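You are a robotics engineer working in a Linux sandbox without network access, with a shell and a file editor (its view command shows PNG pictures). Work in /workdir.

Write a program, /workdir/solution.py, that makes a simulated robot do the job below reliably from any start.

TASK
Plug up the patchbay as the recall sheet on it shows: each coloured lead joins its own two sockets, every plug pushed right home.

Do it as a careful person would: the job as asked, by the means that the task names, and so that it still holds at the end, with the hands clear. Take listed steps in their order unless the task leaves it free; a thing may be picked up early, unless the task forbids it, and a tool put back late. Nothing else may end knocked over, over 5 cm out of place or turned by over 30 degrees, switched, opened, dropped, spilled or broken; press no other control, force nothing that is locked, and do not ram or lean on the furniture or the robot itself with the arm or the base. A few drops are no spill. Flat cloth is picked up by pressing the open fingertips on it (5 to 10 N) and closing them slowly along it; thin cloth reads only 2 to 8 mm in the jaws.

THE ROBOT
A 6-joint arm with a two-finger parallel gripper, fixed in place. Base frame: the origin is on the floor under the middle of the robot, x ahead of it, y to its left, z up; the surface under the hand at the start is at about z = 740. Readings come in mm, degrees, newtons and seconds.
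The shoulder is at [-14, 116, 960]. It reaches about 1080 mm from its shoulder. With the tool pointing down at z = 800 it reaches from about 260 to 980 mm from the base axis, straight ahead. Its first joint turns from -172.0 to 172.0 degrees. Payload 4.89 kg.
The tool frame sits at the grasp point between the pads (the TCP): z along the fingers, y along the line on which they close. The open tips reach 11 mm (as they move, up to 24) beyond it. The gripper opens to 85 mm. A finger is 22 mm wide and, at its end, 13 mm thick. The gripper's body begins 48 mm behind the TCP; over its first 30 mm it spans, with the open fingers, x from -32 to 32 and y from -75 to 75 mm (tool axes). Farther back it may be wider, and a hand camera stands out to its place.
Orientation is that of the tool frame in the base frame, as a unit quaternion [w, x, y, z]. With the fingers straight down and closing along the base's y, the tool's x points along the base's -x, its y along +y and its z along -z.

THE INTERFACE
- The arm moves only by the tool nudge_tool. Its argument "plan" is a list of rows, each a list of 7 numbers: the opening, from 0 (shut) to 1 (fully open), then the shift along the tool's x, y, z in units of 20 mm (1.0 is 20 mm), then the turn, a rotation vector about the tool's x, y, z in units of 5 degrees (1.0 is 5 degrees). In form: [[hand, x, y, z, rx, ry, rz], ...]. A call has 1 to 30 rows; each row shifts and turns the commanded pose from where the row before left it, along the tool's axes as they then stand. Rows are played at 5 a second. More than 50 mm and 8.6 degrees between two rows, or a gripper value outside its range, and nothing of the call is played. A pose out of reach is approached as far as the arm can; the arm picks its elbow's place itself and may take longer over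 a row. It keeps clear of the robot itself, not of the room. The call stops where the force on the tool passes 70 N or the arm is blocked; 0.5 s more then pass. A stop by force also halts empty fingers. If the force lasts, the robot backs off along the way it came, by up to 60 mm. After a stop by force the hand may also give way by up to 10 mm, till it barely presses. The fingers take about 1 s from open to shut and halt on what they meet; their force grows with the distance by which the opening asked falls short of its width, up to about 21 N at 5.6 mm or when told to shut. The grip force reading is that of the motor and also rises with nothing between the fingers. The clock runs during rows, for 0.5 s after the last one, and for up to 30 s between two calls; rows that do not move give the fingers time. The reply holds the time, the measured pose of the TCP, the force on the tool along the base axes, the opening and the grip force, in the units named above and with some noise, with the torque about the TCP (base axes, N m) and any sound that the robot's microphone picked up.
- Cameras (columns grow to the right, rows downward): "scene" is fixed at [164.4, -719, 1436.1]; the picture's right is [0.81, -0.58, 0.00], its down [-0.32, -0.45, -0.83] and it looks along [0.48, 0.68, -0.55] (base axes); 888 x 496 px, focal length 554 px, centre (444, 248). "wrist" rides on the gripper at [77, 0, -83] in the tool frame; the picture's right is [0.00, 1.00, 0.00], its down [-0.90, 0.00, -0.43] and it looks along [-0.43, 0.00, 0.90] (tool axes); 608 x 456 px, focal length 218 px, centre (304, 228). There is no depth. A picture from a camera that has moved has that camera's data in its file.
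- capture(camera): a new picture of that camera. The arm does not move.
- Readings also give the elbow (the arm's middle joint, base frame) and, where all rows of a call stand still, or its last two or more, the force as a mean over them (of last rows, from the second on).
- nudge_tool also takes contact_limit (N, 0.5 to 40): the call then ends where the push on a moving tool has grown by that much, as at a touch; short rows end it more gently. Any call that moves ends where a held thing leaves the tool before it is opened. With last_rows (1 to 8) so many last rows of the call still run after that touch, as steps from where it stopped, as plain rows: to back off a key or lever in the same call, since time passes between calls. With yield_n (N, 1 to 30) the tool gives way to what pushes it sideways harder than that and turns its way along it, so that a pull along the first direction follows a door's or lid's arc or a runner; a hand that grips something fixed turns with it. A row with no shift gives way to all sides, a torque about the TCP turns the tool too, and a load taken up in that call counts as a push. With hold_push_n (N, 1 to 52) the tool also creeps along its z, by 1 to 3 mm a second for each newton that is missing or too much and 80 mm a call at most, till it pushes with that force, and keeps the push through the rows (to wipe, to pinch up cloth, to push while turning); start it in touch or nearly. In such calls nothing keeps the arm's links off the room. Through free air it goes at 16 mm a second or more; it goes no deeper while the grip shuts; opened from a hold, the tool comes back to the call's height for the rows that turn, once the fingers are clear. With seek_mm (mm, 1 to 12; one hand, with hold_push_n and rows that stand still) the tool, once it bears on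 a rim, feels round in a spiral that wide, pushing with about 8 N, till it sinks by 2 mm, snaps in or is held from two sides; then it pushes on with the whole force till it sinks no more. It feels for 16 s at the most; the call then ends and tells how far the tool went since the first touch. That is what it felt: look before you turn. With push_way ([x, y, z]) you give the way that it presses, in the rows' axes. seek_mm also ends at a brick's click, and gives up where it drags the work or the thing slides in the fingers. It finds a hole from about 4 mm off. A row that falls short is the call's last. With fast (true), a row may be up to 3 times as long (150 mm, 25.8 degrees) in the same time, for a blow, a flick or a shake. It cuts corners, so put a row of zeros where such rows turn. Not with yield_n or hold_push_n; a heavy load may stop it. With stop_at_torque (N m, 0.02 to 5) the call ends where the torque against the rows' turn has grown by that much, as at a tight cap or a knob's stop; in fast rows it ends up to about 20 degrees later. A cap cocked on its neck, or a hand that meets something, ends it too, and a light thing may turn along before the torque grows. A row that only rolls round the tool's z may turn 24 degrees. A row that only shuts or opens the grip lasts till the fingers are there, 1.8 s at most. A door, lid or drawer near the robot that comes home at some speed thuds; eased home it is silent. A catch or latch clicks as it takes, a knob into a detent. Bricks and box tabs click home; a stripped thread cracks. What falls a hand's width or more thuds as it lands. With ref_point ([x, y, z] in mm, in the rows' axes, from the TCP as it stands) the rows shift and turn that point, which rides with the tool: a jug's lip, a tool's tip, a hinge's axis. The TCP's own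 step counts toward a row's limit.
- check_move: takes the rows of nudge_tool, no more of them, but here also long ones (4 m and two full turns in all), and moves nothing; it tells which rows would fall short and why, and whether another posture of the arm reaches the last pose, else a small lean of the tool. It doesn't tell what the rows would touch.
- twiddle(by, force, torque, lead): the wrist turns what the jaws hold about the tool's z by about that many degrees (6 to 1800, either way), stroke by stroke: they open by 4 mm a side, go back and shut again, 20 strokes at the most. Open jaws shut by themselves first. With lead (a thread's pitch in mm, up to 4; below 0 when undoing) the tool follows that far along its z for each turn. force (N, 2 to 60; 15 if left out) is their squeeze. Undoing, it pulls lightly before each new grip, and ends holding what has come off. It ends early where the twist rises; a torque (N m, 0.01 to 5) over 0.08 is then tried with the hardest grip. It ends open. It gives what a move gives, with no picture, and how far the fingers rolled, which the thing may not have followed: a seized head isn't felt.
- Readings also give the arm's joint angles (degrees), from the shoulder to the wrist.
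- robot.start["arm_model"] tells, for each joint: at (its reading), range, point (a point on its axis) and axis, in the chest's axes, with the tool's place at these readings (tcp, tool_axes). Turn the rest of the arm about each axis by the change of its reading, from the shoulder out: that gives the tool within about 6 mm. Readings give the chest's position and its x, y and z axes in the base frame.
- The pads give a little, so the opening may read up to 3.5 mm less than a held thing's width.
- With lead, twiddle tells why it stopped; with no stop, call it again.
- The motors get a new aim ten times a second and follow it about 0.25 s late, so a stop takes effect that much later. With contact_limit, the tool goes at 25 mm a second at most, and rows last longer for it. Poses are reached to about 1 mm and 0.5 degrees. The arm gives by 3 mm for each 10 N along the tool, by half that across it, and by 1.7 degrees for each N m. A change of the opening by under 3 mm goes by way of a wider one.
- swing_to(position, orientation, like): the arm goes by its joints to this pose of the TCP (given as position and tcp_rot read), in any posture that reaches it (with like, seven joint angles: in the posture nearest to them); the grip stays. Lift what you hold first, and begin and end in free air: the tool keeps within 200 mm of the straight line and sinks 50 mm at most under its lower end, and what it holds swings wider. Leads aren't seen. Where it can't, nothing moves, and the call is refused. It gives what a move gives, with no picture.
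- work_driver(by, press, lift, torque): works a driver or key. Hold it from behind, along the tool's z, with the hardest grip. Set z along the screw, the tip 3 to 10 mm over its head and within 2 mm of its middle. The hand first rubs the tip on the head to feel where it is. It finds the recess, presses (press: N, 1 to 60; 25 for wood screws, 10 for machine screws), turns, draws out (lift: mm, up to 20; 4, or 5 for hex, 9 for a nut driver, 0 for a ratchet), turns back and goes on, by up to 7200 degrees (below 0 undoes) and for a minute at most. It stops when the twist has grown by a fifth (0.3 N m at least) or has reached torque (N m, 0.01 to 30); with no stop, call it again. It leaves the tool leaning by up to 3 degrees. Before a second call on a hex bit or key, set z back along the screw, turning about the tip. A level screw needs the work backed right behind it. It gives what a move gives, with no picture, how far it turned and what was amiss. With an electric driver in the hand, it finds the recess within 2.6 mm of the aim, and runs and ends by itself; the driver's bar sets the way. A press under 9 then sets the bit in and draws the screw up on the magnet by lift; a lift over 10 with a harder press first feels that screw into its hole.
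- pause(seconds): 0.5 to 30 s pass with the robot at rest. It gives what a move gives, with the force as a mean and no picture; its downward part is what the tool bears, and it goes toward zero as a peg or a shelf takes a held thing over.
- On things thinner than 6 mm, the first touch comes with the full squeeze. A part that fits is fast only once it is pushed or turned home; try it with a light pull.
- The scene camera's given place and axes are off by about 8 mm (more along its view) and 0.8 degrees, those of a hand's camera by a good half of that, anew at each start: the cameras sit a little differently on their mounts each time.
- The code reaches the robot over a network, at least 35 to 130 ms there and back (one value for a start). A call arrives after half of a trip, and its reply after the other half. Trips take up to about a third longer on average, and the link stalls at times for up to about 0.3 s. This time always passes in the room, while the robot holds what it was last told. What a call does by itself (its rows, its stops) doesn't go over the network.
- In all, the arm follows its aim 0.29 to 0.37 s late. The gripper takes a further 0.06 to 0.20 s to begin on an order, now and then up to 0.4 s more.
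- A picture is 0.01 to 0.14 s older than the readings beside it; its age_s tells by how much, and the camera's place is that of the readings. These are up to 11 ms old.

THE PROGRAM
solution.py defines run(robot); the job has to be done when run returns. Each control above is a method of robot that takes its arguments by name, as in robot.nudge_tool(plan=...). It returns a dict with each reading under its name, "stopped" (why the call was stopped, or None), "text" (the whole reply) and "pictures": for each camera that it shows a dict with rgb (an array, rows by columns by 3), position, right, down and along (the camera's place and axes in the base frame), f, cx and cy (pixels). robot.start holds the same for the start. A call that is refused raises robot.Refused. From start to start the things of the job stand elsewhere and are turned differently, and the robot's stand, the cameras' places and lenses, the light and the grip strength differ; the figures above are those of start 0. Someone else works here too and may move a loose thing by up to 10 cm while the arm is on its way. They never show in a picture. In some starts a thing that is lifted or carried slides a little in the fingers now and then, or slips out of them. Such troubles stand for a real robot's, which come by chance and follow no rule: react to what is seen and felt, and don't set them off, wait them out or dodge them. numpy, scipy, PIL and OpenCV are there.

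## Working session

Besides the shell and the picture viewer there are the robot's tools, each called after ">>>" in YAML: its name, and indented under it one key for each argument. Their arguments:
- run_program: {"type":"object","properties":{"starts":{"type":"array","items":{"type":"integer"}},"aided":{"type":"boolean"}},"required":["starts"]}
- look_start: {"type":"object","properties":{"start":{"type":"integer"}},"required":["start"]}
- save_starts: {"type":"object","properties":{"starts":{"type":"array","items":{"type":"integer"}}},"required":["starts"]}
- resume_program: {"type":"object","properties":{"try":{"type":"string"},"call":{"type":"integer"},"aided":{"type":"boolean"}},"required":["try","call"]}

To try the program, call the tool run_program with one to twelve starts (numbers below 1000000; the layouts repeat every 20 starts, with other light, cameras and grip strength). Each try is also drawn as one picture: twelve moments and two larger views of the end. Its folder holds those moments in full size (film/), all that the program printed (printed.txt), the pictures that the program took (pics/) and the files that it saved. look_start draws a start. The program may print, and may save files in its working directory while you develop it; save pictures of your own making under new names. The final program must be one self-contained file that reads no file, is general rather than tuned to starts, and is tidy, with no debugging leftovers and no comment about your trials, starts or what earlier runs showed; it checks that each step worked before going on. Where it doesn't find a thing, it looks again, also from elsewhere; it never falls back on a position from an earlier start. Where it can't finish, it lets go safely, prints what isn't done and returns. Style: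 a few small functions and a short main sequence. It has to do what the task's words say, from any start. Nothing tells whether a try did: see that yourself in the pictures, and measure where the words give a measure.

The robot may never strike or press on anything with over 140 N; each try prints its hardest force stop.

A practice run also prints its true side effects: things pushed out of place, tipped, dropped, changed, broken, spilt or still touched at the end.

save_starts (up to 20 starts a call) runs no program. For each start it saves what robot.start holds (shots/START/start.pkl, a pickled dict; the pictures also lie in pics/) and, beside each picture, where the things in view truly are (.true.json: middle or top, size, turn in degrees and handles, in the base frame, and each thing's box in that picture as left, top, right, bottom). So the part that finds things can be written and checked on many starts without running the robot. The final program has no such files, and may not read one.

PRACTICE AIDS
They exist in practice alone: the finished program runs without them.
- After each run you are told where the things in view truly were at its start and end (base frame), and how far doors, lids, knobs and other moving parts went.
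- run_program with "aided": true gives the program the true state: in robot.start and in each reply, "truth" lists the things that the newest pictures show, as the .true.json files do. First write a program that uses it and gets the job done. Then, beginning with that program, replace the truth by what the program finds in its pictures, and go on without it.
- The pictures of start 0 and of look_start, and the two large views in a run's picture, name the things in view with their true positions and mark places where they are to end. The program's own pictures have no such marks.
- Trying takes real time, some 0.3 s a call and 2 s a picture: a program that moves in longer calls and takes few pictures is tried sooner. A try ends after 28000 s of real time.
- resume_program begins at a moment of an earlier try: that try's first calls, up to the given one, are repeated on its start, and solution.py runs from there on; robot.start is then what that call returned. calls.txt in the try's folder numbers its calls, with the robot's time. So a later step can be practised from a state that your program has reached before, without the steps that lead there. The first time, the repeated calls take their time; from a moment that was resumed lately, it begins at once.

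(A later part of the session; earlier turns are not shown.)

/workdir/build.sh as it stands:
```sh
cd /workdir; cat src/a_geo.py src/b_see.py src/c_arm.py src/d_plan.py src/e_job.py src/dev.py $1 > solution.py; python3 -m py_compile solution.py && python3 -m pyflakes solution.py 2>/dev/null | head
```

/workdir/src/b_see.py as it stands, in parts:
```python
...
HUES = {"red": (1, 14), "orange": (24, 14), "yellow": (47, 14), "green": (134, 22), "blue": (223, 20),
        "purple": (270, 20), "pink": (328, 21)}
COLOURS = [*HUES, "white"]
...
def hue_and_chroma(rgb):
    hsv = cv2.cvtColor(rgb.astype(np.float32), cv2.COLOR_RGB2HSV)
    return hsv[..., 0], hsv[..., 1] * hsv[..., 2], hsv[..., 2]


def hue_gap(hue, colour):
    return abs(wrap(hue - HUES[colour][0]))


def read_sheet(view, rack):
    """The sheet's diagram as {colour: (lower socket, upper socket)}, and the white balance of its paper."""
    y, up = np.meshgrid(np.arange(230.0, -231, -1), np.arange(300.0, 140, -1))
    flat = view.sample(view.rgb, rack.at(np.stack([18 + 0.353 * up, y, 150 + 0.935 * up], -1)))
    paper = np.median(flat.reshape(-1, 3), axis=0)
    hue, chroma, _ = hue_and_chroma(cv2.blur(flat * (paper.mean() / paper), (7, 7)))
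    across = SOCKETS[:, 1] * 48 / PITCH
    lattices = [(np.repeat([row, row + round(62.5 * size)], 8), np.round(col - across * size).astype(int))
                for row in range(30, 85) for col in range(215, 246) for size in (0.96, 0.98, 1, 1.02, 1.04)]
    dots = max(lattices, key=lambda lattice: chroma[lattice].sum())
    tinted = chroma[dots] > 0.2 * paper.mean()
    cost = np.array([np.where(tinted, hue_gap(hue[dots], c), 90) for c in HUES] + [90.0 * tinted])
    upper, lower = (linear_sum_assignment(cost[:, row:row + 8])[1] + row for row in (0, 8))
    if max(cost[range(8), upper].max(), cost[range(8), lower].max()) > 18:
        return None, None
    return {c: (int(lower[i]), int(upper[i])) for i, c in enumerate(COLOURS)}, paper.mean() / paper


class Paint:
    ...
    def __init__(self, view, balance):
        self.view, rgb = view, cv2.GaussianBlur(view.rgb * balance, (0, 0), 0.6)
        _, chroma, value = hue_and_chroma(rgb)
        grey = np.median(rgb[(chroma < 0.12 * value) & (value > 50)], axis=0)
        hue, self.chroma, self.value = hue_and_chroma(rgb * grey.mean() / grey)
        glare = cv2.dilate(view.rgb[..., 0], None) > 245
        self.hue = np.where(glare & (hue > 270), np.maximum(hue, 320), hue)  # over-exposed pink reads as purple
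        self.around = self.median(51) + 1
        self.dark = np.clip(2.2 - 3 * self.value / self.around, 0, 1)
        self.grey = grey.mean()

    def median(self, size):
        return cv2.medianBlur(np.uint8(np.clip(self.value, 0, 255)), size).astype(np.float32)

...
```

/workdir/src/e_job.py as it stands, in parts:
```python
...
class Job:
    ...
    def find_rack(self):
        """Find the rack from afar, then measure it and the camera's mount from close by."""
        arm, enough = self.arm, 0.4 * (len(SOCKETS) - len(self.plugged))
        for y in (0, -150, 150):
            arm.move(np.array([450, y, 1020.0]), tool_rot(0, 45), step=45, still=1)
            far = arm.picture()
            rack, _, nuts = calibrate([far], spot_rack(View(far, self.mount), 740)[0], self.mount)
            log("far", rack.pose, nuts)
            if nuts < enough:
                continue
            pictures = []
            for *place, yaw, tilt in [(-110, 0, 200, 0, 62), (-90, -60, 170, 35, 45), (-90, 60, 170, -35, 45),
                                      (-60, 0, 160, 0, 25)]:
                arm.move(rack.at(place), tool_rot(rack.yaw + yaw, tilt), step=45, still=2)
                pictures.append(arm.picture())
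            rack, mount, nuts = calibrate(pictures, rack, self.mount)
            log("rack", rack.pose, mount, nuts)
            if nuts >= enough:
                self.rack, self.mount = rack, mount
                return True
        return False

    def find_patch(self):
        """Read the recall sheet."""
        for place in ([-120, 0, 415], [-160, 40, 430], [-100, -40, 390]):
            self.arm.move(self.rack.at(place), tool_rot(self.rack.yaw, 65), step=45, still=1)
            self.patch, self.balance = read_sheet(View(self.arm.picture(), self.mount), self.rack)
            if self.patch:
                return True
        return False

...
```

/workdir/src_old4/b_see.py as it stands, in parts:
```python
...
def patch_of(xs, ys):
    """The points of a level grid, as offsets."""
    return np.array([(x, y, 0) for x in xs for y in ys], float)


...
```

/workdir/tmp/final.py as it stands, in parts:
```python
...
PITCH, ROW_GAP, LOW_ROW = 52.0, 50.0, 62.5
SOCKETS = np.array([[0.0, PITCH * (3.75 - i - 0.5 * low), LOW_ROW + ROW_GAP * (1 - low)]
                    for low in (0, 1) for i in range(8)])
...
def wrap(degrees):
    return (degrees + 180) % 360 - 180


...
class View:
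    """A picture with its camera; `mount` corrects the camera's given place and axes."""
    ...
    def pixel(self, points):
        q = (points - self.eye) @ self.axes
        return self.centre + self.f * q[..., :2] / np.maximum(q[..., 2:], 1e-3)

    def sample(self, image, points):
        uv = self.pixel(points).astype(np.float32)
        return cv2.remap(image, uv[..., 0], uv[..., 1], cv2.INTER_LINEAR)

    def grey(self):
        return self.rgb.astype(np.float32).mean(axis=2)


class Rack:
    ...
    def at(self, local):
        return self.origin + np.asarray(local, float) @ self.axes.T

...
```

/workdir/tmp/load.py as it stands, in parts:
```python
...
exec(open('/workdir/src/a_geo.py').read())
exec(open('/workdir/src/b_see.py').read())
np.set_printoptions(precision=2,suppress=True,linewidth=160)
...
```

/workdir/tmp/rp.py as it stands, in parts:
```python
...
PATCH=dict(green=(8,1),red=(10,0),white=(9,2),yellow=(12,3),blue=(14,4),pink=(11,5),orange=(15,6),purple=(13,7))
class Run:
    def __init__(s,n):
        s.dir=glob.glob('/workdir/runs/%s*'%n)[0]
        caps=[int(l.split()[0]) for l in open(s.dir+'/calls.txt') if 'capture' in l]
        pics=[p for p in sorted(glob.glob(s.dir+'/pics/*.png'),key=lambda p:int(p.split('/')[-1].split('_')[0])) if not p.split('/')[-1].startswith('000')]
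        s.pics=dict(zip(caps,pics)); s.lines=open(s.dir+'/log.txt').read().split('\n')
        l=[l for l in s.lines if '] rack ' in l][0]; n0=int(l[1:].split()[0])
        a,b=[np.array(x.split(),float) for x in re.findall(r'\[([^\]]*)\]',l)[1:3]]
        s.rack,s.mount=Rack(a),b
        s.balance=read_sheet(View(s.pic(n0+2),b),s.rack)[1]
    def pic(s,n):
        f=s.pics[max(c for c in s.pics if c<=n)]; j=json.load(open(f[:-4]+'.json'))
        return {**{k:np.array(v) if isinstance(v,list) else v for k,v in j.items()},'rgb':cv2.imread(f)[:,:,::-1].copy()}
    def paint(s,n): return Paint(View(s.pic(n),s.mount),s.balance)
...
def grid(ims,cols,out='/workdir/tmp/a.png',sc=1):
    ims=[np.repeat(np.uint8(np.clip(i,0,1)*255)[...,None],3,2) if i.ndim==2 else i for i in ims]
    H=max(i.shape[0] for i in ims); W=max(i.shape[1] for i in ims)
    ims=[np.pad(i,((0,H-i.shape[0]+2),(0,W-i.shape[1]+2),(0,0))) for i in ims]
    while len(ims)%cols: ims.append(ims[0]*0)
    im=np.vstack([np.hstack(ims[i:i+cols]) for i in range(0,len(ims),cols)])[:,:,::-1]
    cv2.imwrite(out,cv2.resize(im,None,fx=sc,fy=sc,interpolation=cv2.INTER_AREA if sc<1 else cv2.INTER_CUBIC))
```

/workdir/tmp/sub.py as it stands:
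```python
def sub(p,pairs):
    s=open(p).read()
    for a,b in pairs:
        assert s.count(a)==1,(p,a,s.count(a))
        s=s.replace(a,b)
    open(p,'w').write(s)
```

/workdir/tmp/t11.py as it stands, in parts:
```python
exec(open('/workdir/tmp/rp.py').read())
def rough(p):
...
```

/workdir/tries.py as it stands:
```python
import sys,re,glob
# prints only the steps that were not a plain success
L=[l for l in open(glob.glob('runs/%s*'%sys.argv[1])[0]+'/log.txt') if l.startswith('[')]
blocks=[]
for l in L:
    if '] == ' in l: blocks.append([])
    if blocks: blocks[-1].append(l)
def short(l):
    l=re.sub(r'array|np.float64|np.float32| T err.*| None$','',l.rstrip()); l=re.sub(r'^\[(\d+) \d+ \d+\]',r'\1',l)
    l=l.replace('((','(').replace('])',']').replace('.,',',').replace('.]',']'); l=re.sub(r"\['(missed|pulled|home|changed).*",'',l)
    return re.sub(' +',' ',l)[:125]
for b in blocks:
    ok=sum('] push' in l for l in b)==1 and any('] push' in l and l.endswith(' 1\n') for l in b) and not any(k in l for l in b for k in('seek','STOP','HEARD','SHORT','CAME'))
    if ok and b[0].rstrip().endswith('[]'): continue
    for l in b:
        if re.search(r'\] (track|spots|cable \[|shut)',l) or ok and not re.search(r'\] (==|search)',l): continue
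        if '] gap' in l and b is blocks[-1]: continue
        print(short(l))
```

>>> run_program:
  starts: [121,122,125,138,137,123]

```text
start 121: the program ran to its end; ended at 802 s after 387 calls; force stops 0; side effects: none; picture: runs/021_start121/film.png
truly, at the start (base frame, mm): green patch lead middle [534.0, 254.0, 745.0]; green jack plug middle [664.0, 288.0, 747.0], turned -82.0 degrees; green jack plug middle [680.0, 253.0, 747.0], turned -83.0 degrees; red patch lead middle [512.0, 193.0, 745.0]; red jack plug middle [654.0, 176.0, 747.0], turned -109.0 degrees; red jack plug middle [640.0, 139.0, 747.0], turned -103.0 degrees; white patch lead middle [484.0, 24.0, 743.0]; white jack plug middle [612.0, 62.0, 747.0], turned -83.0 degrees; white jack plug middle [632.0, 20.0, 747.0], turned -83.0 degrees; yellow patch lead middle [490.0, -51.0, 743.0]; yellow jack plug middle [638.0, -43.0, 747.0], turned -95.0 degrees; yellow jack plug middle [619.0, -86.0, 747.0], turned -95.0 degrees; blue patch lead middle [481.0, -164.0, 743.0]; blue jack plug middle [611.0, -136.0, 747.0], turned -88.0 degrees; blue jack plug middle [628.0, -179.0, 747.0], turned -88.0 degrees; pink patch lead middle [444.0, -295.0, 744.0]
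truly, at the end (base frame, mm): green patch lead middle [568.0, 45.0, 789.0]; green jack plug middle [698.0, 60.0, 802.0], turned -91.0 degrees; green jack plug middle [698.0, 34.0, 852.0], turned -91.0 degrees; red patch lead middle [575.0, 20.0, 807.0]; red jack plug middle [699.0, 86.0, 852.0], turned 89.0 degrees; red jack plug middle [696.0, -44.0, 802.0], turned 89.0 degrees; white patch lead middle [569.0, 0.0, 786.0]; white jack plug middle [697.0, 8.0, 802.0], turned -91.0 degrees; white jack plug middle [697.0, -18.0, 852.0], turned -91.0 degrees; yellow patch lead middle [565.0, -102.0, 789.0]; yellow jack plug middle [696.0, -70.0, 852.0], turned -91.0 degrees; yellow jack plug middle [694.0, -148.0, 802.0], turned -91.0 degrees; blue patch lead middle [563.0, -183.0, 798.0]; blue jack plug middle [692.0, -252.0, 802.0], turned 89.0 degrees; blue jack plug middle [694.0, -122.0, 852.0], turned 89.0 degrees; pink patch lead middle [565.0, -149.0, 792.0]
plugged 16 tries {9: ['missed', 'home'], 14: ['pulled', 'home']}
Every lead is plugged as the sheet shows.

start 122: the program ran to its end; ended at 790 s after 388 calls; force stops 0; side effects: none; picture: runs/021_start122/film.png
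truly, at the start (base frame, mm): green patch lead middle [452.0, 204.0, 743.0]; green jack plug middle [577.0, 250.0, 747.0], turned -80.0 degrees; green jack plug middle [601.0, 209.0, 747.0], turned -80.0 degrees; red patch lead middle [387.0, 123.0, 743.0]; red jack plug middle [534.0, 142.0, 747.0], turned -91.0 degrees; red jack plug middle [518.0, 98.0, 747.0], turned -91.0 degrees; white patch lead middle [369.0, 48.0, 743.0]; white jack plug middle [505.0, 59.0, 747.0], turned -90.0 degrees; white jack plug middle [509.0, 31.0, 747.0], turned -86.0 degrees; yellow patch lead middle [432.0, -66.0, 745.0]; yellow jack plug middle [579.0, -64.0, 747.0], turned 93.0 degrees; yellow jack plug middle [551.0, -109.0, 749.0], turned 64.0 degrees; blue patch lead middle [418.0, -137.0, 743.0]; blue jack plug middle [551.0, -134.0, 747.0], turned -99.0 degrees; blue jack plug middle [561.0, -180.0, 747.0], turned -99.0 degrees; pink patch lead middle [398.0, -225.0, 743.0]
truly, at the end (base frame, mm): green patch lead middle [549.0, 55.0, 807.0]; green jack plug middle [680.0, 32.0, 852.0], turned -98.0 degrees; green jack plug middle [684.0, 58.0, 802.0], turned -97.0 degrees; red patch lead middle [556.0, 45.0, 815.0]; red jack plug middle [670.0, -45.0, 802.0], turned -97.0 degrees; red jack plug middle [687.0, 83.0, 852.0], turned -97.0 degrees; white patch lead middle [550.0, 18.0, 786.0]; white jack plug middle [677.0, 6.0, 802.0], turned -98.0 degrees; white jack plug middle [674.0, -20.0, 852.0], turned -97.0 degrees; yellow patch lead middle [541.0, -89.0, 792.0]; yellow jack plug middle [667.0, -71.0, 852.0], turned 83.0 degrees; yellow jack plug middle [657.0, -149.0, 802.0], turned 83.0 degrees; blue patch lead middle [531.0, -170.0, 801.0]; blue jack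 plug middle [644.0, -252.0, 802.0], turned -98.0 degrees; blue jack plug middle [661.0, -123.0, 852.0], turned -97.0 degrees; pink patch lead middle [526.0, -131.0, 800.0]
plugged 16 tries {9: ['missed', 'home'], 14: ['pulled', 'home']}
Every lead is plugged as the sheet shows.

start 125: the program ran to its end; ended at 22 s after 16 calls; force stops 0; side effects: none; picture: runs/021_start125/film.png
truly, at the start (base frame, mm): green patch lead middle [651.0, 100.0, 743.0]; green jack plug middle [757.0, 173.0, 747.0], turned -57.0 degrees; green jack plug middle [794.0, 145.0, 747.0], turned -57.0 degrees; red patch lead middle [517.0, 15.0, 743.0]; red jack plug middle [658.0, 61.0, 747.0], turned -80.0 degrees; red jack plug middle [650.0, 15.0, 747.0], turned -80.0 degrees; white patch lead middle [533.0, -72.0, 743.0]; white jack plug middle [663.0, -46.0, 747.0], turned -89.0 degrees; white jack plug middle [680.0, -90.0, 747.0], turned -89.0 degrees; yellow patch lead middle [543.0, -199.0, 743.0]; yellow jack plug middle [685.0, -154.0, 747.0], turned -80.0 degrees; yellow jack plug middle [676.0, -200.0, 747.0], turned -80.0 degrees; blue patch lead middle [530.0, -277.0, 743.0]; blue jack plug middle [662.0, -255.0, 747.0], turned -90.0 degrees; blue jack plug middle [677.0, -299.0, 747.0], turned -90.0 degrees; pink patch lead middle [505.0, -372.0, 745.0]
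truly, at the end (base frame, mm): green patch lead middle [651.0, 100.0, 743.0]; green jack plug middle [757.0, 173.0, 747.0], turned -57.0 degrees; green jack plug middle [794.0, 145.0, 747.0], turned -57.0 degrees; red patch lead middle [517.0, 15.0, 743.0]; red jack plug middle [658.0, 61.0, 747.0], turned -80.0 degrees; red jack plug middle [650.0, 15.0, 747.0], turned -80.0 degrees; white patch lead middle [533.0, -72.0, 743.0]; white jack plug middle [663.0, -46.0, 747.0], turned -89.0 degrees; white jack plug middle [680.0, -90.0, 747.0], turned -89.0 degrees; yellow patch lead middle [543.0, -199.0, 743.0]; yellow jack plug middle [685.0, -154.0, 747.0], turned -80.0 degrees; yellow jack plug middle [676.0, -200.0, 747.0], turned -80.0 degrees; blue patch lead middle [530.0, -277.0, 743.0]; blue jack plug middle [662.0, -255.0, 747.0], turned -90.0 degrees; blue jack plug middle [677.0, -299.0, 747.0], turned -90.0 degrees; pink patch lead middle [505.0, -372.0, 745.0]
Nothing is plugged: the patchbay or its recall sheet was not found.

start 138: the program ran to its end; ended at 815 s after 389 calls; force stops 0; side effects: none; picture: runs/021_start138/film.png
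truly, at the start (base frame, mm): green patch lead middle [557.0, 343.0, 743.0]; green jack plug middle [682.0, 297.0, 747.0], turned -123.0 degrees; green jack plug middle [672.0, 251.0, 747.0], turned -123.0 degrees; red patch lead middle [520.0, 152.0, 743.0]; red jack plug middle [667.0, 172.0, 747.0], turned -90.0 degrees; red jack plug middle [651.0, 128.0, 747.0], turned -90.0 degrees; white patch lead middle [518.0, 5.0, 745.0]; white jack plug middle [643.0, 49.0, 747.0], turned -77.0 degrees; white jack plug middle [664.0, 24.0, 747.0], turned -76.0 degrees; yellow patch lead middle [482.0, -41.0, 744.0]; yellow jack plug middle [629.0, -35.0, 747.0], turned -98.0 degrees; yellow jack plug middle [611.0, -75.0, 747.0], turned -97.0 degrees; blue patch lead middle [479.0, -117.0, 743.0]; blue jack plug middle [611.0, -130.0, 747.0], turned -106.0 degrees; blue jack plug middle [615.0, -177.0, 747.0], turned -106.0 degrees; pink patch lead middle [525.0, -285.0, 743.0]
truly, at the end (base frame, mm): green patch lead middle [626.0, 53.0, 801.0]; green jack plug middle [757.0, 37.0, 852.0], turned -93.0 degrees; green jack plug middle [758.0, 63.0, 802.0], turned -93.0 degrees; red patch lead middle [633.0, 41.0, 811.0]; red jack plug middle [753.0, -41.0, 802.0], turned -93.0 degrees; red jack plug middle [759.0, 89.0, 852.0], turned -92.0 degrees; white patch lead middle [628.0, 25.0, 804.0]; white jack plug middle [754.0, -15.0, 852.0], turned -93.0 degrees; white jack plug middle [756.0, 11.0, 802.0], turned -92.0 degrees; yellow patch lead middle [626.0, -79.0, 803.0]; yellow jack plug middle [748.0, -145.0, 802.0], turned -93.0 degrees; yellow jack plug middle [752.0, -67.0, 852.0], turned -93.0 degrees; blue patch lead middle [624.0, -180.0, 804.0];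 blue jack plug middle [743.0, -248.0, 802.0], turned -93.0 degrees; blue jack plug middle [749.0, -119.0, 852.0], turned -92.0 degrees; pink patch lead middle [621.0, -140.0, 787.0]
plugged 16 tries {2: ['made room', 'home'], 12: ['pulled', 'home'], 14: ['pulled', 'home']}
Every lead is plugged as the sheet shows.

start 137: the program ran to its end; ended at 824 s after 403 calls; force stops 0; side effects: none; picture: runs/021_start137/film.png
truly, at the start (base frame, mm): green patch lead middle [467.0, 178.0, 745.0]; green jack plug middle [595.0, 144.0, 747.0], turned -115.0 degrees; green jack plug middle [591.0, 96.0, 747.0], turned -117.0 degrees; red patch lead middle [563.0, 116.0, 743.0]; red jack plug middle [710.0, 94.0, 747.0], turned -107.0 degrees; red jack plug middle [682.0, 56.0, 747.0], turned -107.0 degrees; white patch lead middle [491.0, -29.0, 743.0]; white jack plug middle [623.0, -37.0, 747.0], turned -104.0 degrees; white jack plug middle [629.0, -84.0, 747.0], turned -104.0 degrees; yellow patch lead middle [519.0, -116.0, 743.0]; yellow jack plug middle [663.0, -154.0, 747.0], turned -113.0 degrees; yellow jack plug middle [631.0, -188.0, 747.0], turned -113.0 degrees; blue patch lead middle [444.0, -276.0, 743.0]; blue jack plug middle [573.0, -243.0, 747.0], turned -86.0 degrees; blue jack plug middle [592.0, -286.0, 747.0], turned -86.0 degrees; pink patch lead middle [484.0, -335.0, 743.0]
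truly, at the end (base frame, mm): green patch lead middle [611.0, -65.0, 800.0]; green jack plug middle [742.0, -78.0, 852.0], turned -91.0 degrees; green jack plug middle [742.0, -52.0, 802.0], turned -90.0 degrees; red patch lead middle [609.0, -88.0, 799.0]; red jack plug middle [742.0, -26.0, 852.0], turned -90.0 degrees; red jack plug middle [741.0, -156.0, 802.0], turned -90.0 degrees; white patch lead middle [607.0, -122.0, 810.0]; white jack plug middle [741.0, -130.0, 852.0], turned -91.0 degrees; white jack plug middle [741.0, -104.0, 802.0], turned -90.0 degrees; yellow patch lead middle [615.0, -198.0, 803.0]; yellow jack plug middle [740.0, -260.0, 802.0], turned -91.0 degrees; yellow jack plug middle [741.0, -182.0, 852.0], turned -90.0 degrees; blue patch lead middle [619.0, -296.0, 798.0]; blue jack plug middle [740.0, -364.0, 802.0], turned -91.0 degrees; blue jack plug middle [740.0, -234.0, 852.0], turned -90.0 degrees; pink patch lead middle [610.0, -260.0, 793.0]
plugged 16 tries {8: ['made room', 'missed', 'home'], 12: ['pulled', 'home'], 14: ['pulled', 'home']}
Every lead is plugged as the sheet shows.

start 123: the program ran to its end; ended at 822 s after 397 calls; force stops 0; side effects: none; picture: runs/021_start123/film.png
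truly, at the start (base frame, mm): green patch lead middle [505.0, 226.0, 743.0]; green jack plug middle [635.0, 198.0, 747.0], turned -112.0 degrees; green jack plug middle [634.0, 151.0, 747.0], turned -112.0 degrees; red patch lead middle [407.0, 42.0, 743.0]; red jack plug middle [552.0, 71.0, 747.0], turned -87.0 degrees; red jack plug middle [539.0, 26.0, 747.0], turned -87.0 degrees; white patch lead middle [449.0, -36.0, 743.0]; white jack plug middle [582.0, -37.0, 747.0], turned -100.0 degrees; white jack plug middle [589.0, -83.0, 747.0], turned -100.0 degrees; yellow patch lead middle [392.0, -223.0, 743.0]; yellow jack plug middle [516.0, -139.0, 747.0], turned -63.0 degrees; yellow jack plug middle [513.0, -175.0, 747.0], turned -58.0 degrees; blue patch lead middle [445.0, -324.0, 747.0]; blue jack plug middle [569.0, -278.0, 747.0], turned 116.0 degrees; blue jack plug middle [585.0, -317.0, 749.0], turned 85.0 degrees; pink patch lead middle [413.0, -338.0, 743.0]
truly, at the end (base frame, mm): green patch lead middle [530.0, -55.0, 800.0]; green jack plug middle [660.0, -71.0, 852.0], turned -91.0 degrees; green jack plug middle [660.0, -45.0, 802.0], turned -90.0 degrees; red patch lead middle [528.0, -80.0, 799.0]; red jack plug middle [660.0, -19.0, 852.0], turned -90.0 degrees; red jack plug middle [660.0, -149.0, 802.0], turned -90.0 degrees; white patch lead middle [526.0, -115.0, 811.0]; white jack plug middle [660.0, -123.0, 852.0], turned -91.0 degrees; white jack plug middle [660.0, -97.0, 802.0], turned -90.0 degrees; yellow patch lead middle [530.0, -210.0, 789.0]; yellow jack plug middle [660.0, -175.0, 852.0], turned -90.0 degrees; yellow jack plug middle [659.0, -253.0, 802.0], turned -90.0 degrees; blue patch lead middle [536.0,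 -279.0, 815.0]; blue jack plug middle [660.0, -227.0, 852.0], turned 90.0 degrees; blue jack plug middle [659.0, -357.0, 802.0], turned 90.0 degrees; pink patch lead middle [531.0, -255.0, 791.0]
plugged 16 tries {2: ['missed', 'home'], 11: ['not in', 'home'], 14: ['pulled', 'home']}
Every lead is plugged as the sheet shows.
```

```bash
cd /workdir && cat runs/021_start125/log.txt; cat > tmp/t12.py <<'E'
exec(open('/workdir/tmp/rp.py').read())
r=Run('021_start125'); ims=[]
for n in (12,14,16):
    view=View(r.pic(n),r.mount); rack=r.rack
    y, up = np.meshgrid(np.arange(230.0, -231, -1), np.arange(300.0, 140, -1))
    flat = view.sample(view.rgb, rack.at(np.stack([18 + 0.353 * up, y, 150 + 0.935 * up], -1)))
    paper = np.median(flat.reshape(-1, 3), axis=0)
    hue, chroma, _ = hue_and_chroma(cv2.blur(flat * (paper.mean() / paper), (7, 7)))
    across = SOCKETS[:, 1] * 48 / PITCH
    lattices = [(np.repeat([row, row + round(62.5 * size)], 8), np.round(col - across * size).astype(int))
                for row in range(30, 85) for col in range(215, 246) for size in (0.96, 0.98, 1, 1.02, 1.04)]
    dots = max(lattices, key=lambda lattice: chroma[lattice].sum())
    print(paper,hue[dots].round(),(chroma[dots]/paper.mean()).round(2),sep='\n')
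    f=flat.copy()
    for a,b in zip(*dots): cv2.circle(f,(int(b),int(a)),2,(0,0,0),-1)
    ims+=[view.rgb[::-1,::-1],f]
grid(ims[:2]+ims[3:6:2],2,sc=1)
E
python3 tmp/t12.py
```

```text
[2 2 9] far [ 754.  -174.   733.9   -2.4] 15
[10 15 31] rack [ 756.8 -165.9  739.6   -1.6] [ 2.1  2.3 -1.9 -0.1  0.8 -0.2] 14
[254. 247. 232.]
[  1. 133. 222.  58. 223. 308.  28. 273. 132. 222.   2. 304.  56. 273. 223.  28.]
[0.61 0.46 0.09 0.67 0.69 0.26 0.67 0.51 0.48 0.09 0.64 0.25 0.69 0.53 0.67 0.69]
[254. 244. 228.]
[  0. 133. 217.  57. 223. 309.  27. 272. 133. 218.   1. 304.  56. 272. 223.  27.]
[0.58 0.43 0.11 0.64 0.65 0.27 0.65 0.49 0.46 0.11 0.61 0.25 0.67 0.52 0.66 0.68]
[246. 228. 213.]
[  1. 135. 208.  56. 222. 311.  27. 269. 134. 209.   1. 308.  54. 269. 222.  27.]
[0.64 0.49 0.15 0.71 0.72 0.3  0.71 0.52 0.51 0.16 0.67 0.28 0.74 0.54 0.72 0.75]
```

View /workdir/tmp/a.png

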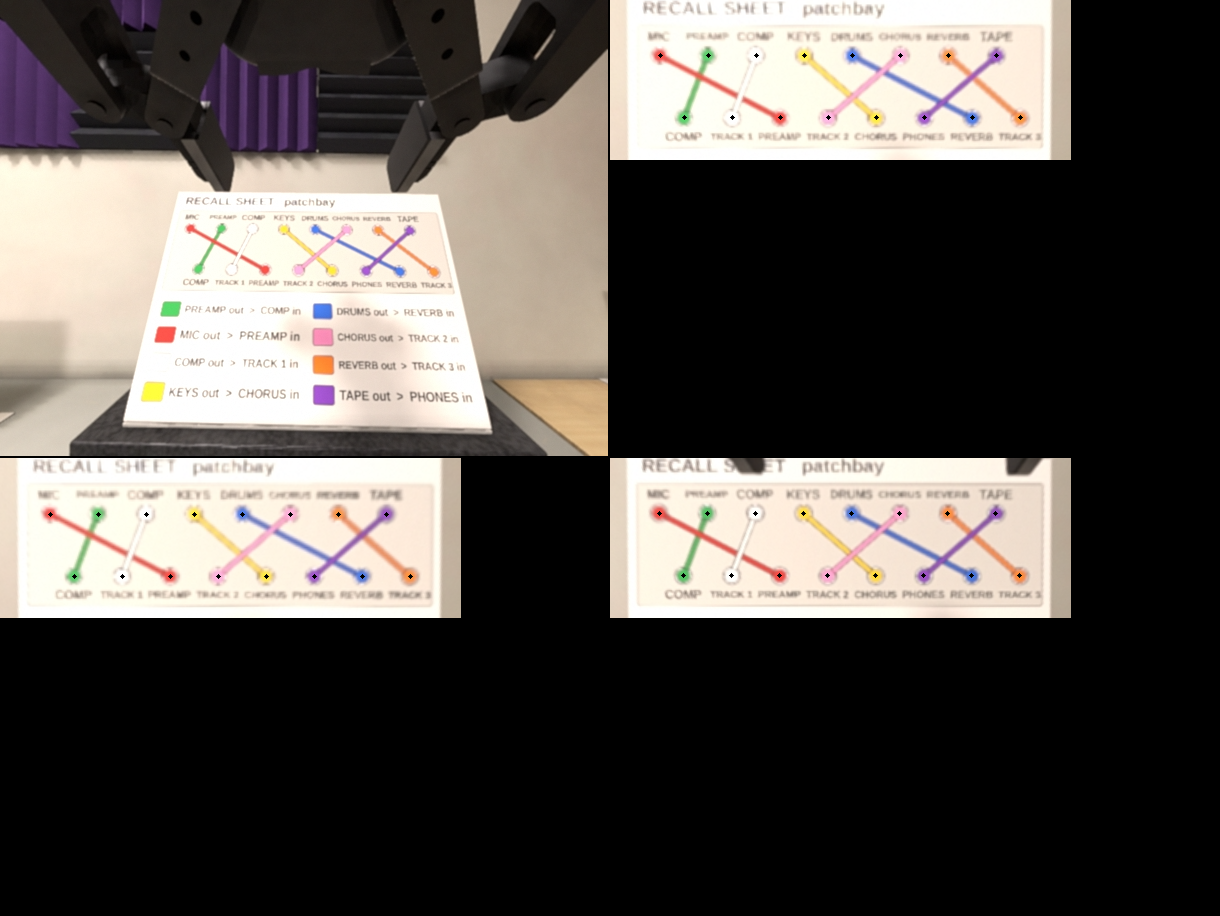

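```bash
cd /workdir && for n in 121 122 123 137 138; do echo "## $n"; python3 tries.py 021_start$n | awk '/==/{p=($3!="blue"&&$3!="yellow")} p' | cut -c1-120; done
```

```text
## 121
16 == white 9 0.00 []
20 search (-95, 145) [([-84, 125, 7], 4, 0.97, (5.0)), ([-105, 167, 7], 4, 0.94, (7.0))]
22 fit ([-83.9, 125.7, 7.4], ([ 6.3, -0.7], (1.0))
24 down [-1.3 -0.2 -0.4] [0. 0.5 0.3] 18.00
27 STOP stopped in row 7: the held thing left the tool; the commanded pose is now t
27 SHORT [613.7 18.3 880. ] [614.8 18. 914.1] {} [-0.6 -0.5 0.3]
30 == white 9 0.00 
34 search (-84, 125) [([-83, 131, 7], 12, 0.93, (308.0)), ([-104, 167, 7], 4, 0.84, (18.0))]
181 == pink 11 0.00 []
185 search (-134, -152) [([-130, -130, 7], 20, 0.98, (7.0)), ([-137, -174, 7], 20, 0.94, (12.0))]
187 fit ([-129.7, -129.6, 7.3], ([19.8, 0.5], (0.9242424242424242))
189 down [ 0.5 -1.3 -0.5] [-0.6 0.4 0.2] 18.00
196 grip [ 5.1 0. -20.9 0. -0.1] [ 6.1 0. -20.8 -0. 0.9] 1.00 13.40
201 enter [-26.5 0.3 0.2] [-1.1 0. 0.6]
202 STOP stopped in row 3: it sank and bears again, or is held from two sides; the c
202 seek [-11. -0.1 1.9] [ 0.5 -0.7 1.1]
203 push [1.2 0.1 1. ] [-12.5 -1. -1.3] 1
## 122
16 == white 9 0.00 []
20 search (-190, 121) [([-189, 117, 7], 4, 0.98, (44.0)), ([-197, 146, 7], -4, 0.96, (44.0))]
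22 fit ([-189.1, 117.3, 7.6], ([ 4. , -1.1], (1.0))
24 down [-0.6 0.1 -0.7] [-0.2 0.7 0.3] 18.00
27 STOP stopped in row 7: the held thing left the tool; the commanded pose is now t
27 SHORT [490.2 30.1 872.4] [491.2 29.2 914.3] {} [-1.1 1.4 0. ]
30 == white 9 0.00 
34 search (-189, 117) [([-197, 146, 7], -4, 0.92, (9.0)), ([-184, 111, 7], -4, 0.91, (319.0))]
311 == purple 7 0.00 []
313 search (-300, 59) [([-288, 70, 7], 108, 0.92, (8.0))]
315 fit ([-287.6, 70. , 7.8], ([105.3, -1.3], (0.9696969696969697))
317 down [ 1.3 -0.5 -1.1] [0.2 1.3 1.7] 18.00
322 grip [ 5.8 0. -20.5 0. -0.2] [ 6.3 0. -20. 0. 1.6] 0.80 14.60
325 enter [-21. -0.2 -0.7] [0.7 2. 2. ]
326 push [-9.7 -0. -1.4] [2.2 1.4 2.1] 0
329 gap 7 11.70 0.87
335 push [-0.6 0.3 0.2] [-0.6 -0.2 0.2] 1
## 123
37 == white 2 0.00 []
39 search (-220, 287) [([-206, 278, 7], 76, 0.87, (61.0))]
41 fit ([-208.3, 278.3, 12.6], ([77.9, 0.8], (0.9090909090909091))
43 down [ 0.2 0.1 -2.6] [ 0.1 -0.4 1.7] 18.00
46 STOP stopped in row 7: the held thing left the tool; the commanded pose is now t
49 == white 2 0.00 
51 search (-206, 278) [([-203, 297, 7], 84, 0.89, (10.0))]
175 == pink 11 0.00 []
179 search (-129, -150) [([-142, -170, 7], -12, 0.95, (6.0)), ([-118, -131, 7], -12, 0.94, (40.0))]
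181 fit ([-117.5, -129.7, 8.1], ([-11.1, 1.2], (0.9242424242424242))
183 down [-0.5 0.8 -1.3] [0.1 0. 3.1] 18.00
186 HEARD thud
187 STOP stopped in row 1: the held thing left the tool; the commanded pose is now t
187 SHORT [ 542.8 -340.6 913. ] [ 520.5 -383.7 1218.6] {} [ 0.7 -0.3 -0.2]
191 == pink 11 0.00 ['not in']
195 search (-123, -127) [([-139, -171, 7], -4, 0.98, (6.0)), ([-110, -139, 7], -12, 0.94, (10.0))]
## 137
59 == green 8 0.00 []
63 search (-170, 345) [([-170, 321, 7], -28, 0.91, (42.0)), ([-167, 369, 7], -28, 0.84, (48.0))]
65 fit ([-170.8, 321.5, 7.6], ([-27.9, -2.2], (0.9696969696969697))
67 down [ 0. -0.2 3.4] [ 0.4 -0.3 1.4] 18.00
70 down [ 1.6 -0.5 -1.2] [ 0.1 0.9 -0.1] 22.00
72 slid [-0.9 0. -1.1] [0.2 0.1 0.2]
75 == green 8 0.00 ['made room']
79 search (-170, 321) [([-175, 327, 7], -28, 0.94, (47.0)), ([-167, 370, 7], -20, 0.84, (36.0))]
81 fit ([-167.2, 369.7, 7.7], ([-22.8, -1.6], (0.9848484848484849))
83 down [0.9 0.7 3. ] [-0.3 0.4 0.5] 18.00
85 == green 8 0.00 ['made room', 'missed']
89 search (-167, 370) [([-175, 327, 7], -28, 0.95, (51.0)), ([-167, 370, 7], -20, 0.88, (343.0))]
## 138
39 == white 2 0.00 []
41 search (-220, 287) [([-223, 223, 7], 76, 0.73, (108.0))]
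43 fit ([-223.5, 224.2, 12.5], ([75.2, -4.4], (0.9393939393939394))
45 down [0.9 0. 2.6] [1.1 0.3 1.2] 18.00
48 down [-0.1 -0.7 -0.9] [-0.3 0.9 -0.6] 22.00
50 slid [ 1.3 -0.3 -0.3] [0.6 0.3 0. ]
53 == white 2 0.00 ['made room']
55 search (-223, 223) [([-222, 225, 7], 84, 0.79, (65.0))]
```

```bash
cd /workdir && python3 - <<'E'
exec(open('tmp/sub.py').read())
sub('src/b_see.py',[
('''    """The sheet's diagram as {colour: (lower socket, upper socket)}, and the white balance of its paper."""''',
 '''    """The sheet's diagram as {colour: (lower socket, upper socket)}; None unless its two rows of dots pair up."""'''),
('''    paper = np.median(flat.reshape(-1, 3), axis=0)
    hue, chroma, _ = hue_and_chroma(cv2.blur(flat * (paper.mean() / paper), (7, 7)))
''','''    hue, chroma, _ = hue_and_chroma(cv2.blur(flat * grey_gains(flat), (7, 7)))
'''),
('''    tinted = chroma[dots] > 0.2 * paper.mean()
    cost = np.array([np.where(tinted, hue_gap(hue[dots], c), 90) for c in HUES] + [90.0 * tinted])
    upper, lower = (linear_sum_assignment(cost[:, row:row + 8])[1] + row for row in (0, 8))
    if max(cost[range(8), upper].max(), cost[range(8), lower].max()) > 18:
        return None, None
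    return {c: (int(lower[i]), int(upper[i])) for i, c in enumerate(COLOURS)}, paper.mean() / paper
''','''    hue, chroma = hue[dots], chroma[dots]
    cost = np.array([hue_gap(hue, c) for c in HUES] + [10 * chroma])
    upper, lower = (linear_sum_assignment(cost[:, row:row + 8])[1] + row for row in (0, 8))
    if cost[range(7), upper[:7]].max() > 35 or abs(wrap(hue[upper] - hue[lower]))[:7].max() > 15:
        return None
    return {c: (int(lower[i]), int(upper[i])) for i, c in enumerate(COLOURS)}
'''),
('''def read_sheet(view, rack):''','''def grey_gains(pixels):
    """The gains for red, green and blue that turn the bulk of these pixels grey."""
    bulk = np.median(pixels.reshape(-1, 3), axis=0)
    return bulk.mean() / bulk


def read_sheet(view, rack):'''),
('''        grey = np.median(rgb[(chroma < 0.12 * value) & (value > 50)], axis=0)
        hue, self.chroma, self.value = hue_and_chroma(rgb * grey.mean() / grey)
''','''        greys = rgb[(chroma < 0.12 * value) & (value > 50)]
        hue, self.chroma, self.value = hue_and_chroma(rgb * grey_gains(greys))
'''),
('''        self.grey = grey.mean()
''','''        self.grey = np.median(greys)
'''),
])
sub('src/e_job.py',[
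('''                self.rack, self.mount = rack, mount
''','''                view, table = View(pictures[-1], mount), rack.at(patch_of(range(-140, -20, 4), range(-150, 150, 4)))
                self.rack, self.mount, self.balance = rack, mount, grey_gains(view.sample(view.rgb, table[None]))
'''),
('''self.patch, self.balance = read_sheet(''','''self.patch = read_sheet('''),
])
sub('tmp/rp.py',[('''s.balance=read_sheet(View(s.pic(n0+2),b),s.rack)[1]''','''v=View(s.pic(n0),b); s.balance=grey_gains(v.sample(v.rgb,s.rack.at(patch_of(range(-140,-20,4),range(-150,150,4)))[None])); s.n0=n0''')])
E
cat > tmp/t13.py <<'E'
exec(open('/workdir/tmp/rp.py').read())
for d in sorted(glob.glob('/workdir/runs/01[6-9]*')+glob.glob('/workdir/runs/021*')):
    r=Run(d.split('/')[-1]); view=View(r.pic(r.n0+2),r.mount)
    y, up = np.meshgrid(np.arange(230.0, -231, -1), np.arange(300.0, 140, -1))
    flat = view.sample(view.rgb, r.rack.at(np.stack([18 + 0.353 * up, y, 150 + 0.935 * up], -1)))
    ok=[]
    for g in (1,1.25,1.5,0.5):
        v=View({**view.picture,'rgb':np.uint8(np.clip(view.rgb*float(g),0,255))},r.mount); p=read_sheet(v,r.rack); ok.append('-' if p is None else 'ok' if p==PATCH else 'WRONG')
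    print(d[-12:],ok,np.median(flat.reshape(-1,3),axis=0),grey_gains(flat),r.balance, round(float(r.paint(r.n0+4).grey)))
E
python3 tmp/t13.py
```

```text
/016_start73 ['ok', 'ok', 'ok', 'ok'] [217. 202. 178.] [0.92 0.99 1.12] [0.93 0.97 1.11] 130
/016_start83 ['ok', 'ok', 'ok', 'ok'] [202. 197. 172.] [0.94 0.97 1.11] [0.96 0.97 1.08] 128
/017_start57 ['ok', 'ok', 'ok', 'ok'] [198. 193. 173.] [0.95 0.97 1.09] [0.96 0.96 1.09] 130
/017_start59 ['ok', 'ok', 'ok', 'ok'] [221. 224. 211.] [0.99 0.98 1.04] [1.01 0.97 1.03] 160
/017_start68 ['ok', 'ok', 'ok', 'ok'] [194. 195. 174.] [0.97 0.96 1.08] [0.98 0.95 1.07] 125
/017_start70 ['ok', 'ok', 'ok', 'ok'] [196. 182. 172.] [0.94 1.01 1.07] [0.95 1.   1.06] 132
018_start100 ['ok', 'ok', 'ok', 'ok'] [199. 194. 173.] [0.95 0.97 1.09] [0.96 0.95 1.09] 132
018_start101 ['ok', 'ok', 'ok', 'ok'] [189. 175. 153.] [0.91 0.98 1.13] [0.92 0.97 1.13] 111
018_start102 ['ok', 'ok', 'ok', 'ok'] [199. 204. 186.] [0.99 0.96 1.06] [1.   0.95 1.06] 142
018_start104 ['ok', 'ok', 'ok', 'ok'] [201. 195. 183.] [0.96 0.99 1.05] [0.98 0.99 1.04] 142
018_start105 ['ok', 'ok', 'ok', 'ok'] [216. 212. 201.] [0.97 0.99 1.04] [0.99 0.98 1.03] 135
019_start106 ['ok', 'ok', 'ok', 'ok'] [191. 191. 188.] [0.99 0.99 1.01] [1.02 0.99 0.99] 125
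019_start107 ['ok', 'ok', 'ok', 'ok'] [223. 217. 194.] [0.95 0.97 1.09] [0.97 0.96 1.08] 142
019_start109 ['ok', 'ok', 'ok', 'ok'] [196. 188. 168.] [0.94 0.98 1.1 ] [0.96 0.97 1.08] 139
019_start111 ['ok', 'ok', 'ok', 'ok'] [208. 209. 197.] [0.98 0.98 1.04] [1.01 0.97 1.02] 144
019_start112 ['ok', 'ok', 'ok', 'ok'] [178. 178. 163.] [0.97 0.97 1.06] [0.99 0.96 1.06] 130
019_start114 ['ok', 'ok', 'ok', 'ok'] [186. 182. 160.] [0.95 0.97 1.1 ] [0.96 0.95 1.1 ] 116
019_start115 ['ok', 'ok', 'ok', 'ok'] [197. 191. 162.] [0.93 0.96 1.13] [0.94 0.94 1.15] 102
019_start116 ['ok', 'ok', 'ok', 'ok'] [202. 188. 162.] [0.91 0.98 1.14] [0.93 0.96 1.13] 117
019_start118 ['ok', 'ok', 'ok', 'ok'] [211. 208. 196.] [0.97 0.99 1.05] [0.99 0.98 1.04] 137
021_start121 ['ok', 'ok', 'ok', 'ok'] [204. 190. 168.] [0.92 0.99 1.12] [0.93 0.97 1.12] 123
021_start122 ['ok', 'ok', 'ok', 'ok'] [207. 206. 183.] [0.96 0.96 1.09] [0.97 0.95 1.09] 135
021_start123 ['ok', 'ok', 'ok', 'ok'] [230. 225. 204.] [0.96 0.98 1.08] [0.98 0.98 1.04] 141
021_start125 ['ok', 'ok', '-', 'ok'] [254. 247. 232.] [0.96 0.99 1.05] [0.94 0.99 1.07] 199
021_start137 ['ok', 'ok', 'ok', 'ok'] [190. 192. 179.] [0.98 0.97 1.04] [1.   0.96 1.05] 118
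021_start138 ['ok', 'ok', 'ok', 'ok'] [197. 188. 166.] [0.93 0.98 1.11] [0.95 0.97 1.1 ] 131
```

>>> save_starts:
  starts: [200,201,202,203,204,205,206,207,208,209,210,211,212,213,214,215,216,217,218,219]

```text
shots/200: start.pkl, pics/000_scene.true.json, pics/000_wrist.true.json
shots/201: start.pkl, pics/000_scene.true.json, pics/000_wrist.true.json
shots/202: start.pkl, pics/000_scene.true.json, pics/000_wrist.true.json
shots/203: start.pkl, pics/000_scene.true.json, pics/000_wrist.true.json
shots/204: start.pkl, pics/000_scene.true.json, pics/000_wrist.true.json
shots/205: start.pkl, pics/000_scene.true.json, pics/000_wrist.true.json
shots/206: start.pkl, pics/000_scene.true.json, pics/000_wrist.true.json
shots/207: start.pkl, pics/000_scene.true.json, pics/000_wrist.true.json
shots/208: start.pkl, pics/000_scene.true.json, pics/000_wrist.true.json
shots/209: start.pkl, pics/000_scene.true.json, pics/000_wrist.true.json
shots/210: start.pkl, pics/000_scene.true.json, pics/000_wrist.true.json
shots/211: start.pkl, pics/000_scene.true.json, pics/000_wrist.true.json
shots/212: start.pkl, pics/000_scene.true.json, pics/000_wrist.true.json
shots/213: start.pkl, pics/000_scene.true.json, pics/000_wrist.true.json
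shots/214: start.pkl, pics/000_scene.true.json, pics/000_wrist.true.json
shots/215: start.pkl, pics/000_scene.true.json, pics/000_wrist.true.json
shots/216: start.pkl, pics/000_scene.true.json, pics/000_wrist.true.json
shots/217: start.pkl, pics/000_scene.true.json, pics/000_wrist.true.json
shots/218: start.pkl, pics/000_scene.true.json, pics/000_wrist.true.json
shots/219: start.pkl, pics/000_scene.true.json, pics/000_wrist.true.json
```

>>> save_starts:
  starts: [220,221,222,223,224,225,226,227,228,229,230,231,232,233,234,235,236,237,238,239]

```text
shots/220: start.pkl, pics/000_scene.true.json, pics/000_wrist.true.json
shots/221: start.pkl, pics/000_scene.true.json, pics/000_wrist.true.json
shots/222: start.pkl, pics/000_scene.true.json, pics/000_wrist.true.json
shots/223: start.pkl, pics/000_scene.true.json, pics/000_wrist.true.json
shots/224: start.pkl, pics/000_scene.true.json, pics/000_wrist.true.json
shots/225: start.pkl, pics/000_scene.true.json, pics/000_wrist.true.json
shots/226: start.pkl, pics/000_scene.true.json, pics/000_wrist.true.json
shots/227: start.pkl, pics/000_scene.true.json, pics/000_wrist.true.json
shots/228: start.pkl, pics/000_scene.true.json, pics/000_wrist.true.json
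shots/229: start.pkl, pics/000_scene.true.json, pics/000_wrist.true.json
shots/230: start.pkl, pics/000_scene.true.json, pics/000_wrist.true.json
shots/231: start.pkl, pics/000_scene.true.json, pics/000_wrist.true.json
shots/232: start.pkl, pics/000_scene.true.json, pics/000_wrist.true.json
shots/233: start.pkl, pics/000_scene.true.json, pics/000_wrist.true.json
shots/234: start.pkl, pics/000_scene.true.json, pics/000_wrist.true.json
shots/235: start.pkl, pics/000_scene.true.json, pics/000_wrist.true.json
shots/236: start.pkl, pics/000_scene.true.json, pics/000_wrist.true.json
shots/237: start.pkl, pics/000_scene.true.json, pics/000_wrist.true.json
shots/238: start.pkl, pics/000_scene.true.json, pics/000_wrist.true.json
shots/239: start.pkl, pics/000_scene.true.json, pics/000_wrist.true.json
```

>>> save_starts:
  starts: [240,241,242,243,244,245,246,247,248,249,250,251,252,253,254,255,256,257,258,259]

```text
shots/240: start.pkl, pics/000_scene.true.json, pics/000_wrist.true.json
shots/241: start.pkl, pics/000_scene.true.json, pics/000_wrist.true.json
shots/242: start.pkl, pics/000_scene.true.json, pics/000_wrist.true.json
shots/243: start.pkl, pics/000_scene.true.json, pics/000_wrist.true.json
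shots/244: start.pkl, pics/000_scene.true.json, pics/000_wrist.true.json
shots/245: start.pkl, pics/000_scene.true.json, pics/000_wrist.true.json
shots/246: start.pkl, pics/000_scene.true.json, pics/000_wrist.true.json
shots/247: start.pkl, pics/000_scene.true.json, pics/000_wrist.true.json
shots/248: start.pkl, pics/000_scene.true.json, pics/000_wrist.true.json
shots/249: start.pkl, pics/000_scene.true.json, pics/000_wrist.true.json
shots/250: start.pkl, pics/000_scene.true.json, pics/000_wrist.true.json
shots/251: start.pkl, pics/000_scene.true.json, pics/000_wrist.true.json
shots/252: start.pkl, pics/000_scene.true.json, pics/000_wrist.true.json
shots/253: start.pkl, pics/000_scene.true.json, pics/000_wrist.true.json
shots/254: start.pkl, pics/000_scene.true.json, pics/000_wrist.true.json
shots/255: start.pkl, pics/000_scene.true.json, pics/000_wrist.true.json
shots/256: start.pkl, pics/000_scene.true.json, pics/000_wrist.true.json
shots/257: start.pkl, pics/000_scene.true.json, pics/000_wrist.true.json
shots/258: start.pkl, pics/000_scene.true.json, pics/000_wrist.true.json
shots/259: start.pkl, pics/000_scene.true.json, pics/000_wrist.true.json
```

>>> save_starts:
  starts: [260,261,262,263,264,265,266,267,268,269,270,271,272,273,274,275,276,277,278,279]

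```text
shots/260: start.pkl, pics/000_scene.true.json, pics/000_wrist.true.json
shots/261: start.pkl, pics/000_scene.true.json, pics/000_wrist.true.json
shots/262: start.pkl, pics/000_scene.true.json, pics/000_wrist.true.json
shots/263: start.pkl, pics/000_scene.true.json, pics/000_wrist.true.json
shots/264: start.pkl, pics/000_scene.true.json, pics/000_wrist.true.json
shots/265: start.pkl, pics/000_scene.true.json, pics/000_wrist.true.json
shots/266: start.pkl, pics/000_scene.true.json, pics/000_wrist.true.json
shots/267: start.pkl, pics/000_scene.true.json, pics/000_wrist.true.json
shots/268: start.pkl, pics/000_scene.true.json, pics/000_wrist.true.json
shots/269: start.pkl, pics/000_scene.true.json, pics/000_wrist.true.json
shots/270: start.pkl, pics/000_scene.true.json, pics/000_wrist.true.json
shots/271: start.pkl, pics/000_scene.true.json, pics/000_wrist.true.json
shots/272: start.pkl, pics/000_scene.true.json, pics/000_wrist.true.json
shots/273: start.pkl, pics/000_scene.true.json, pics/000_wrist.true.json
shots/274: start.pkl, pics/000_scene.true.json, pics/000_wrist.true.json
shots/275: start.pkl, pics/000_scene.true.json, pics/000_wrist.true.json
shots/276: start.pkl, pics/000_scene.true.json, pics/000_wrist.true.json
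shots/277: start.pkl, pics/000_scene.true.json, pics/000_wrist.true.json
shots/278: start.pkl, pics/000_scene.true.json, pics/000_wrist.true.json
shots/279: start.pkl, pics/000_scene.true.json, pics/000_wrist.true.json
```

>>> save_starts:
  starts: [280,281,282,283,284,285,286,287,288,289,290,291,292,293,294,295,296,297,298,299]

```text
shots/280: start.pkl, pics/000_scene.true.json, pics/000_wrist.true.json
shots/281: start.pkl, pics/000_scene.true.json, pics/000_wrist.true.json
shots/282: start.pkl, pics/000_scene.true.json, pics/000_wrist.true.json
shots/283: start.pkl, pics/000_scene.true.json, pics/000_wrist.true.json
shots/284: start.pkl, pics/000_scene.true.json, pics/000_wrist.true.json
shots/285: start.pkl, pics/000_scene.true.json, pics/000_wrist.true.json
shots/286: start.pkl, pics/000_scene.true.json, pics/000_wrist.true.json
shots/287: start.pkl, pics/000_scene.true.json, pics/000_wrist.true.json
shots/288: start.pkl, pics/000_scene.true.json, pics/000_wrist.true.json
shots/289: start.pkl, pics/000_scene.true.json, pics/000_wrist.true.json
shots/290: start.pkl, pics/000_scene.true.json, pics/000_wrist.true.json
shots/291: start.pkl, pics/000_scene.true.json, pics/000_wrist.true.json
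shots/292: start.pkl, pics/000_scene.true.json, pics/000_wrist.true.json
shots/293: start.pkl, pics/000_scene.true.json, pics/000_wrist.true.json
shots/294: start.pkl, pics/000_scene.true.json, pics/000_wrist.true.json
shots/295: start.pkl, pics/000_scene.true.json, pics/000_wrist.true.json
shots/296: start.pkl, pics/000_scene.true.json, pics/000_wrist.true.json
shots/297: start.pkl, pics/000_scene.true.json, pics/000_wrist.true.json
shots/298: start.pkl, pics/000_scene.true.json, pics/000_wrist.true.json
shots/299: start.pkl, pics/000_scene.true.json, pics/000_wrist.true.json
```

```bash
cd /workdir && cat > tmp/t14.py <<'E'
exec(open('/workdir/tmp/rp.py').read())
rows=[]
for d in glob.glob('/workdir/shots/*')+glob.glob('/workdir/runs/01[6-9]*')+glob.glob('/workdir/runs/021*'):
    f=d+'/pics/000_wrist.png'
    try: j=json.load(open(f[:-4]+'.json'))
    except Exception: continue
    v=View({**{k:np.array(x) if isinstance(x,list) else x for k,x in j.items()},'rgb':cv2.imread(f)[:,:,::-1].copy()})
    pts=np.array([0,0,740.])+patch_of(range(380,600,5),range(-300,300,5)); uv=v.pixel(pts)
    pts=pts[(uv[:,0]>5)&(uv[:,0]<600)&(uv[:,1]>5)&(uv[:,1]<300)]
    if len(pts)<100: continue
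    m=np.median(v.sample(v.rgb,pts[None])[0],axis=0); g=v.grey()
    noise=np.median(abs(v.sample(g-cv2.GaussianBlur(g,(0,0),2),np.array(pts[None]))))
    lap=np.percentile(abs(cv2.Laplacian(cv2.GaussianBlur(g,(0,0),.7),-1)),99.5)/np.percentile(abs(cv2.Laplacian(cv2.GaussianBlur(g,(0,0),2),-1)),99.5)
    rows.append((d.split('/')[-1],m.mean(),m[0]/m[2],m[1]*2/(m[0]+m[2]),noise,lap))
for k,name in ((1,'bright'),(2,'r/b'),(3,'g'),(4,'noise'),(5,'sharp')):
    s=sorted(rows,key=lambda r:r[k]); f=lambda r:'%s:%.2f'%(r[0].replace('_start','/'),r[k]); print(name,*map(f,s[:6]),'..',f(s[len(s)//2]),'..',*map(f,s[-7:]))
r=Run('021_start123'); print([round(float(r.paint(n).grey)) for n in list(r.pics)[:40]])
E
python3 tmp/t14.py
```

```text
bright 297:97.00 248:97.33 268:98.67 018/101:99.67 229:101.33 293:102.00 .. 295:140.67 .. 211:180.33 6:184.67 14:185.00 245:187.67 021/125:194.67 273:202.00 254:216.33
r/b 258:0.97 019/106:0.99 211:0.99 6:0.99 276:1.01 18:1.01 .. 018/104:1.13 .. 017/68:1.39 260:1.40 288:1.41 264:1.45 268:1.49 208:1.52 248:1.64
g 268:0.93 248:0.95 264:0.96 288:0.96 240:0.98 220:0.99 .. 251:1.04 .. 238:1.08 211:1.08 019/115:1.08 216:1.09 7:1.09 3:1.09 223:1.10
noise 284:0.62 287:0.67 205:0.67 207:0.67 7:0.68 230:0.69 .. 12:1.08 .. 262:2.38 6:2.48 251:2.56 269:2.57 202:2.72 231:2.98 9:3.03
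sharp 5:2.87 282:2.94 292:3.07 204:3.10 203:3.12 236:3.18 .. 221:5.12 .. 210:7.72 019/116:7.73 10:7.81 291:7.95 293:8.12 249:8.24 18:9.41
[154, 171, 151, 128, 151, 186, 141, 177, 156, 150, 159, 144, 167, 152, 155, 170, 155, 159, 158, 151, 147, 169, 151, 152, 182, 160, 155, 154, 163, 171, 161, 163, 156, 165, 133, 172, 152, 145, 145, 162]
```

```bash
cd /workdir && sh build.sh
```

```text
(no output)
```

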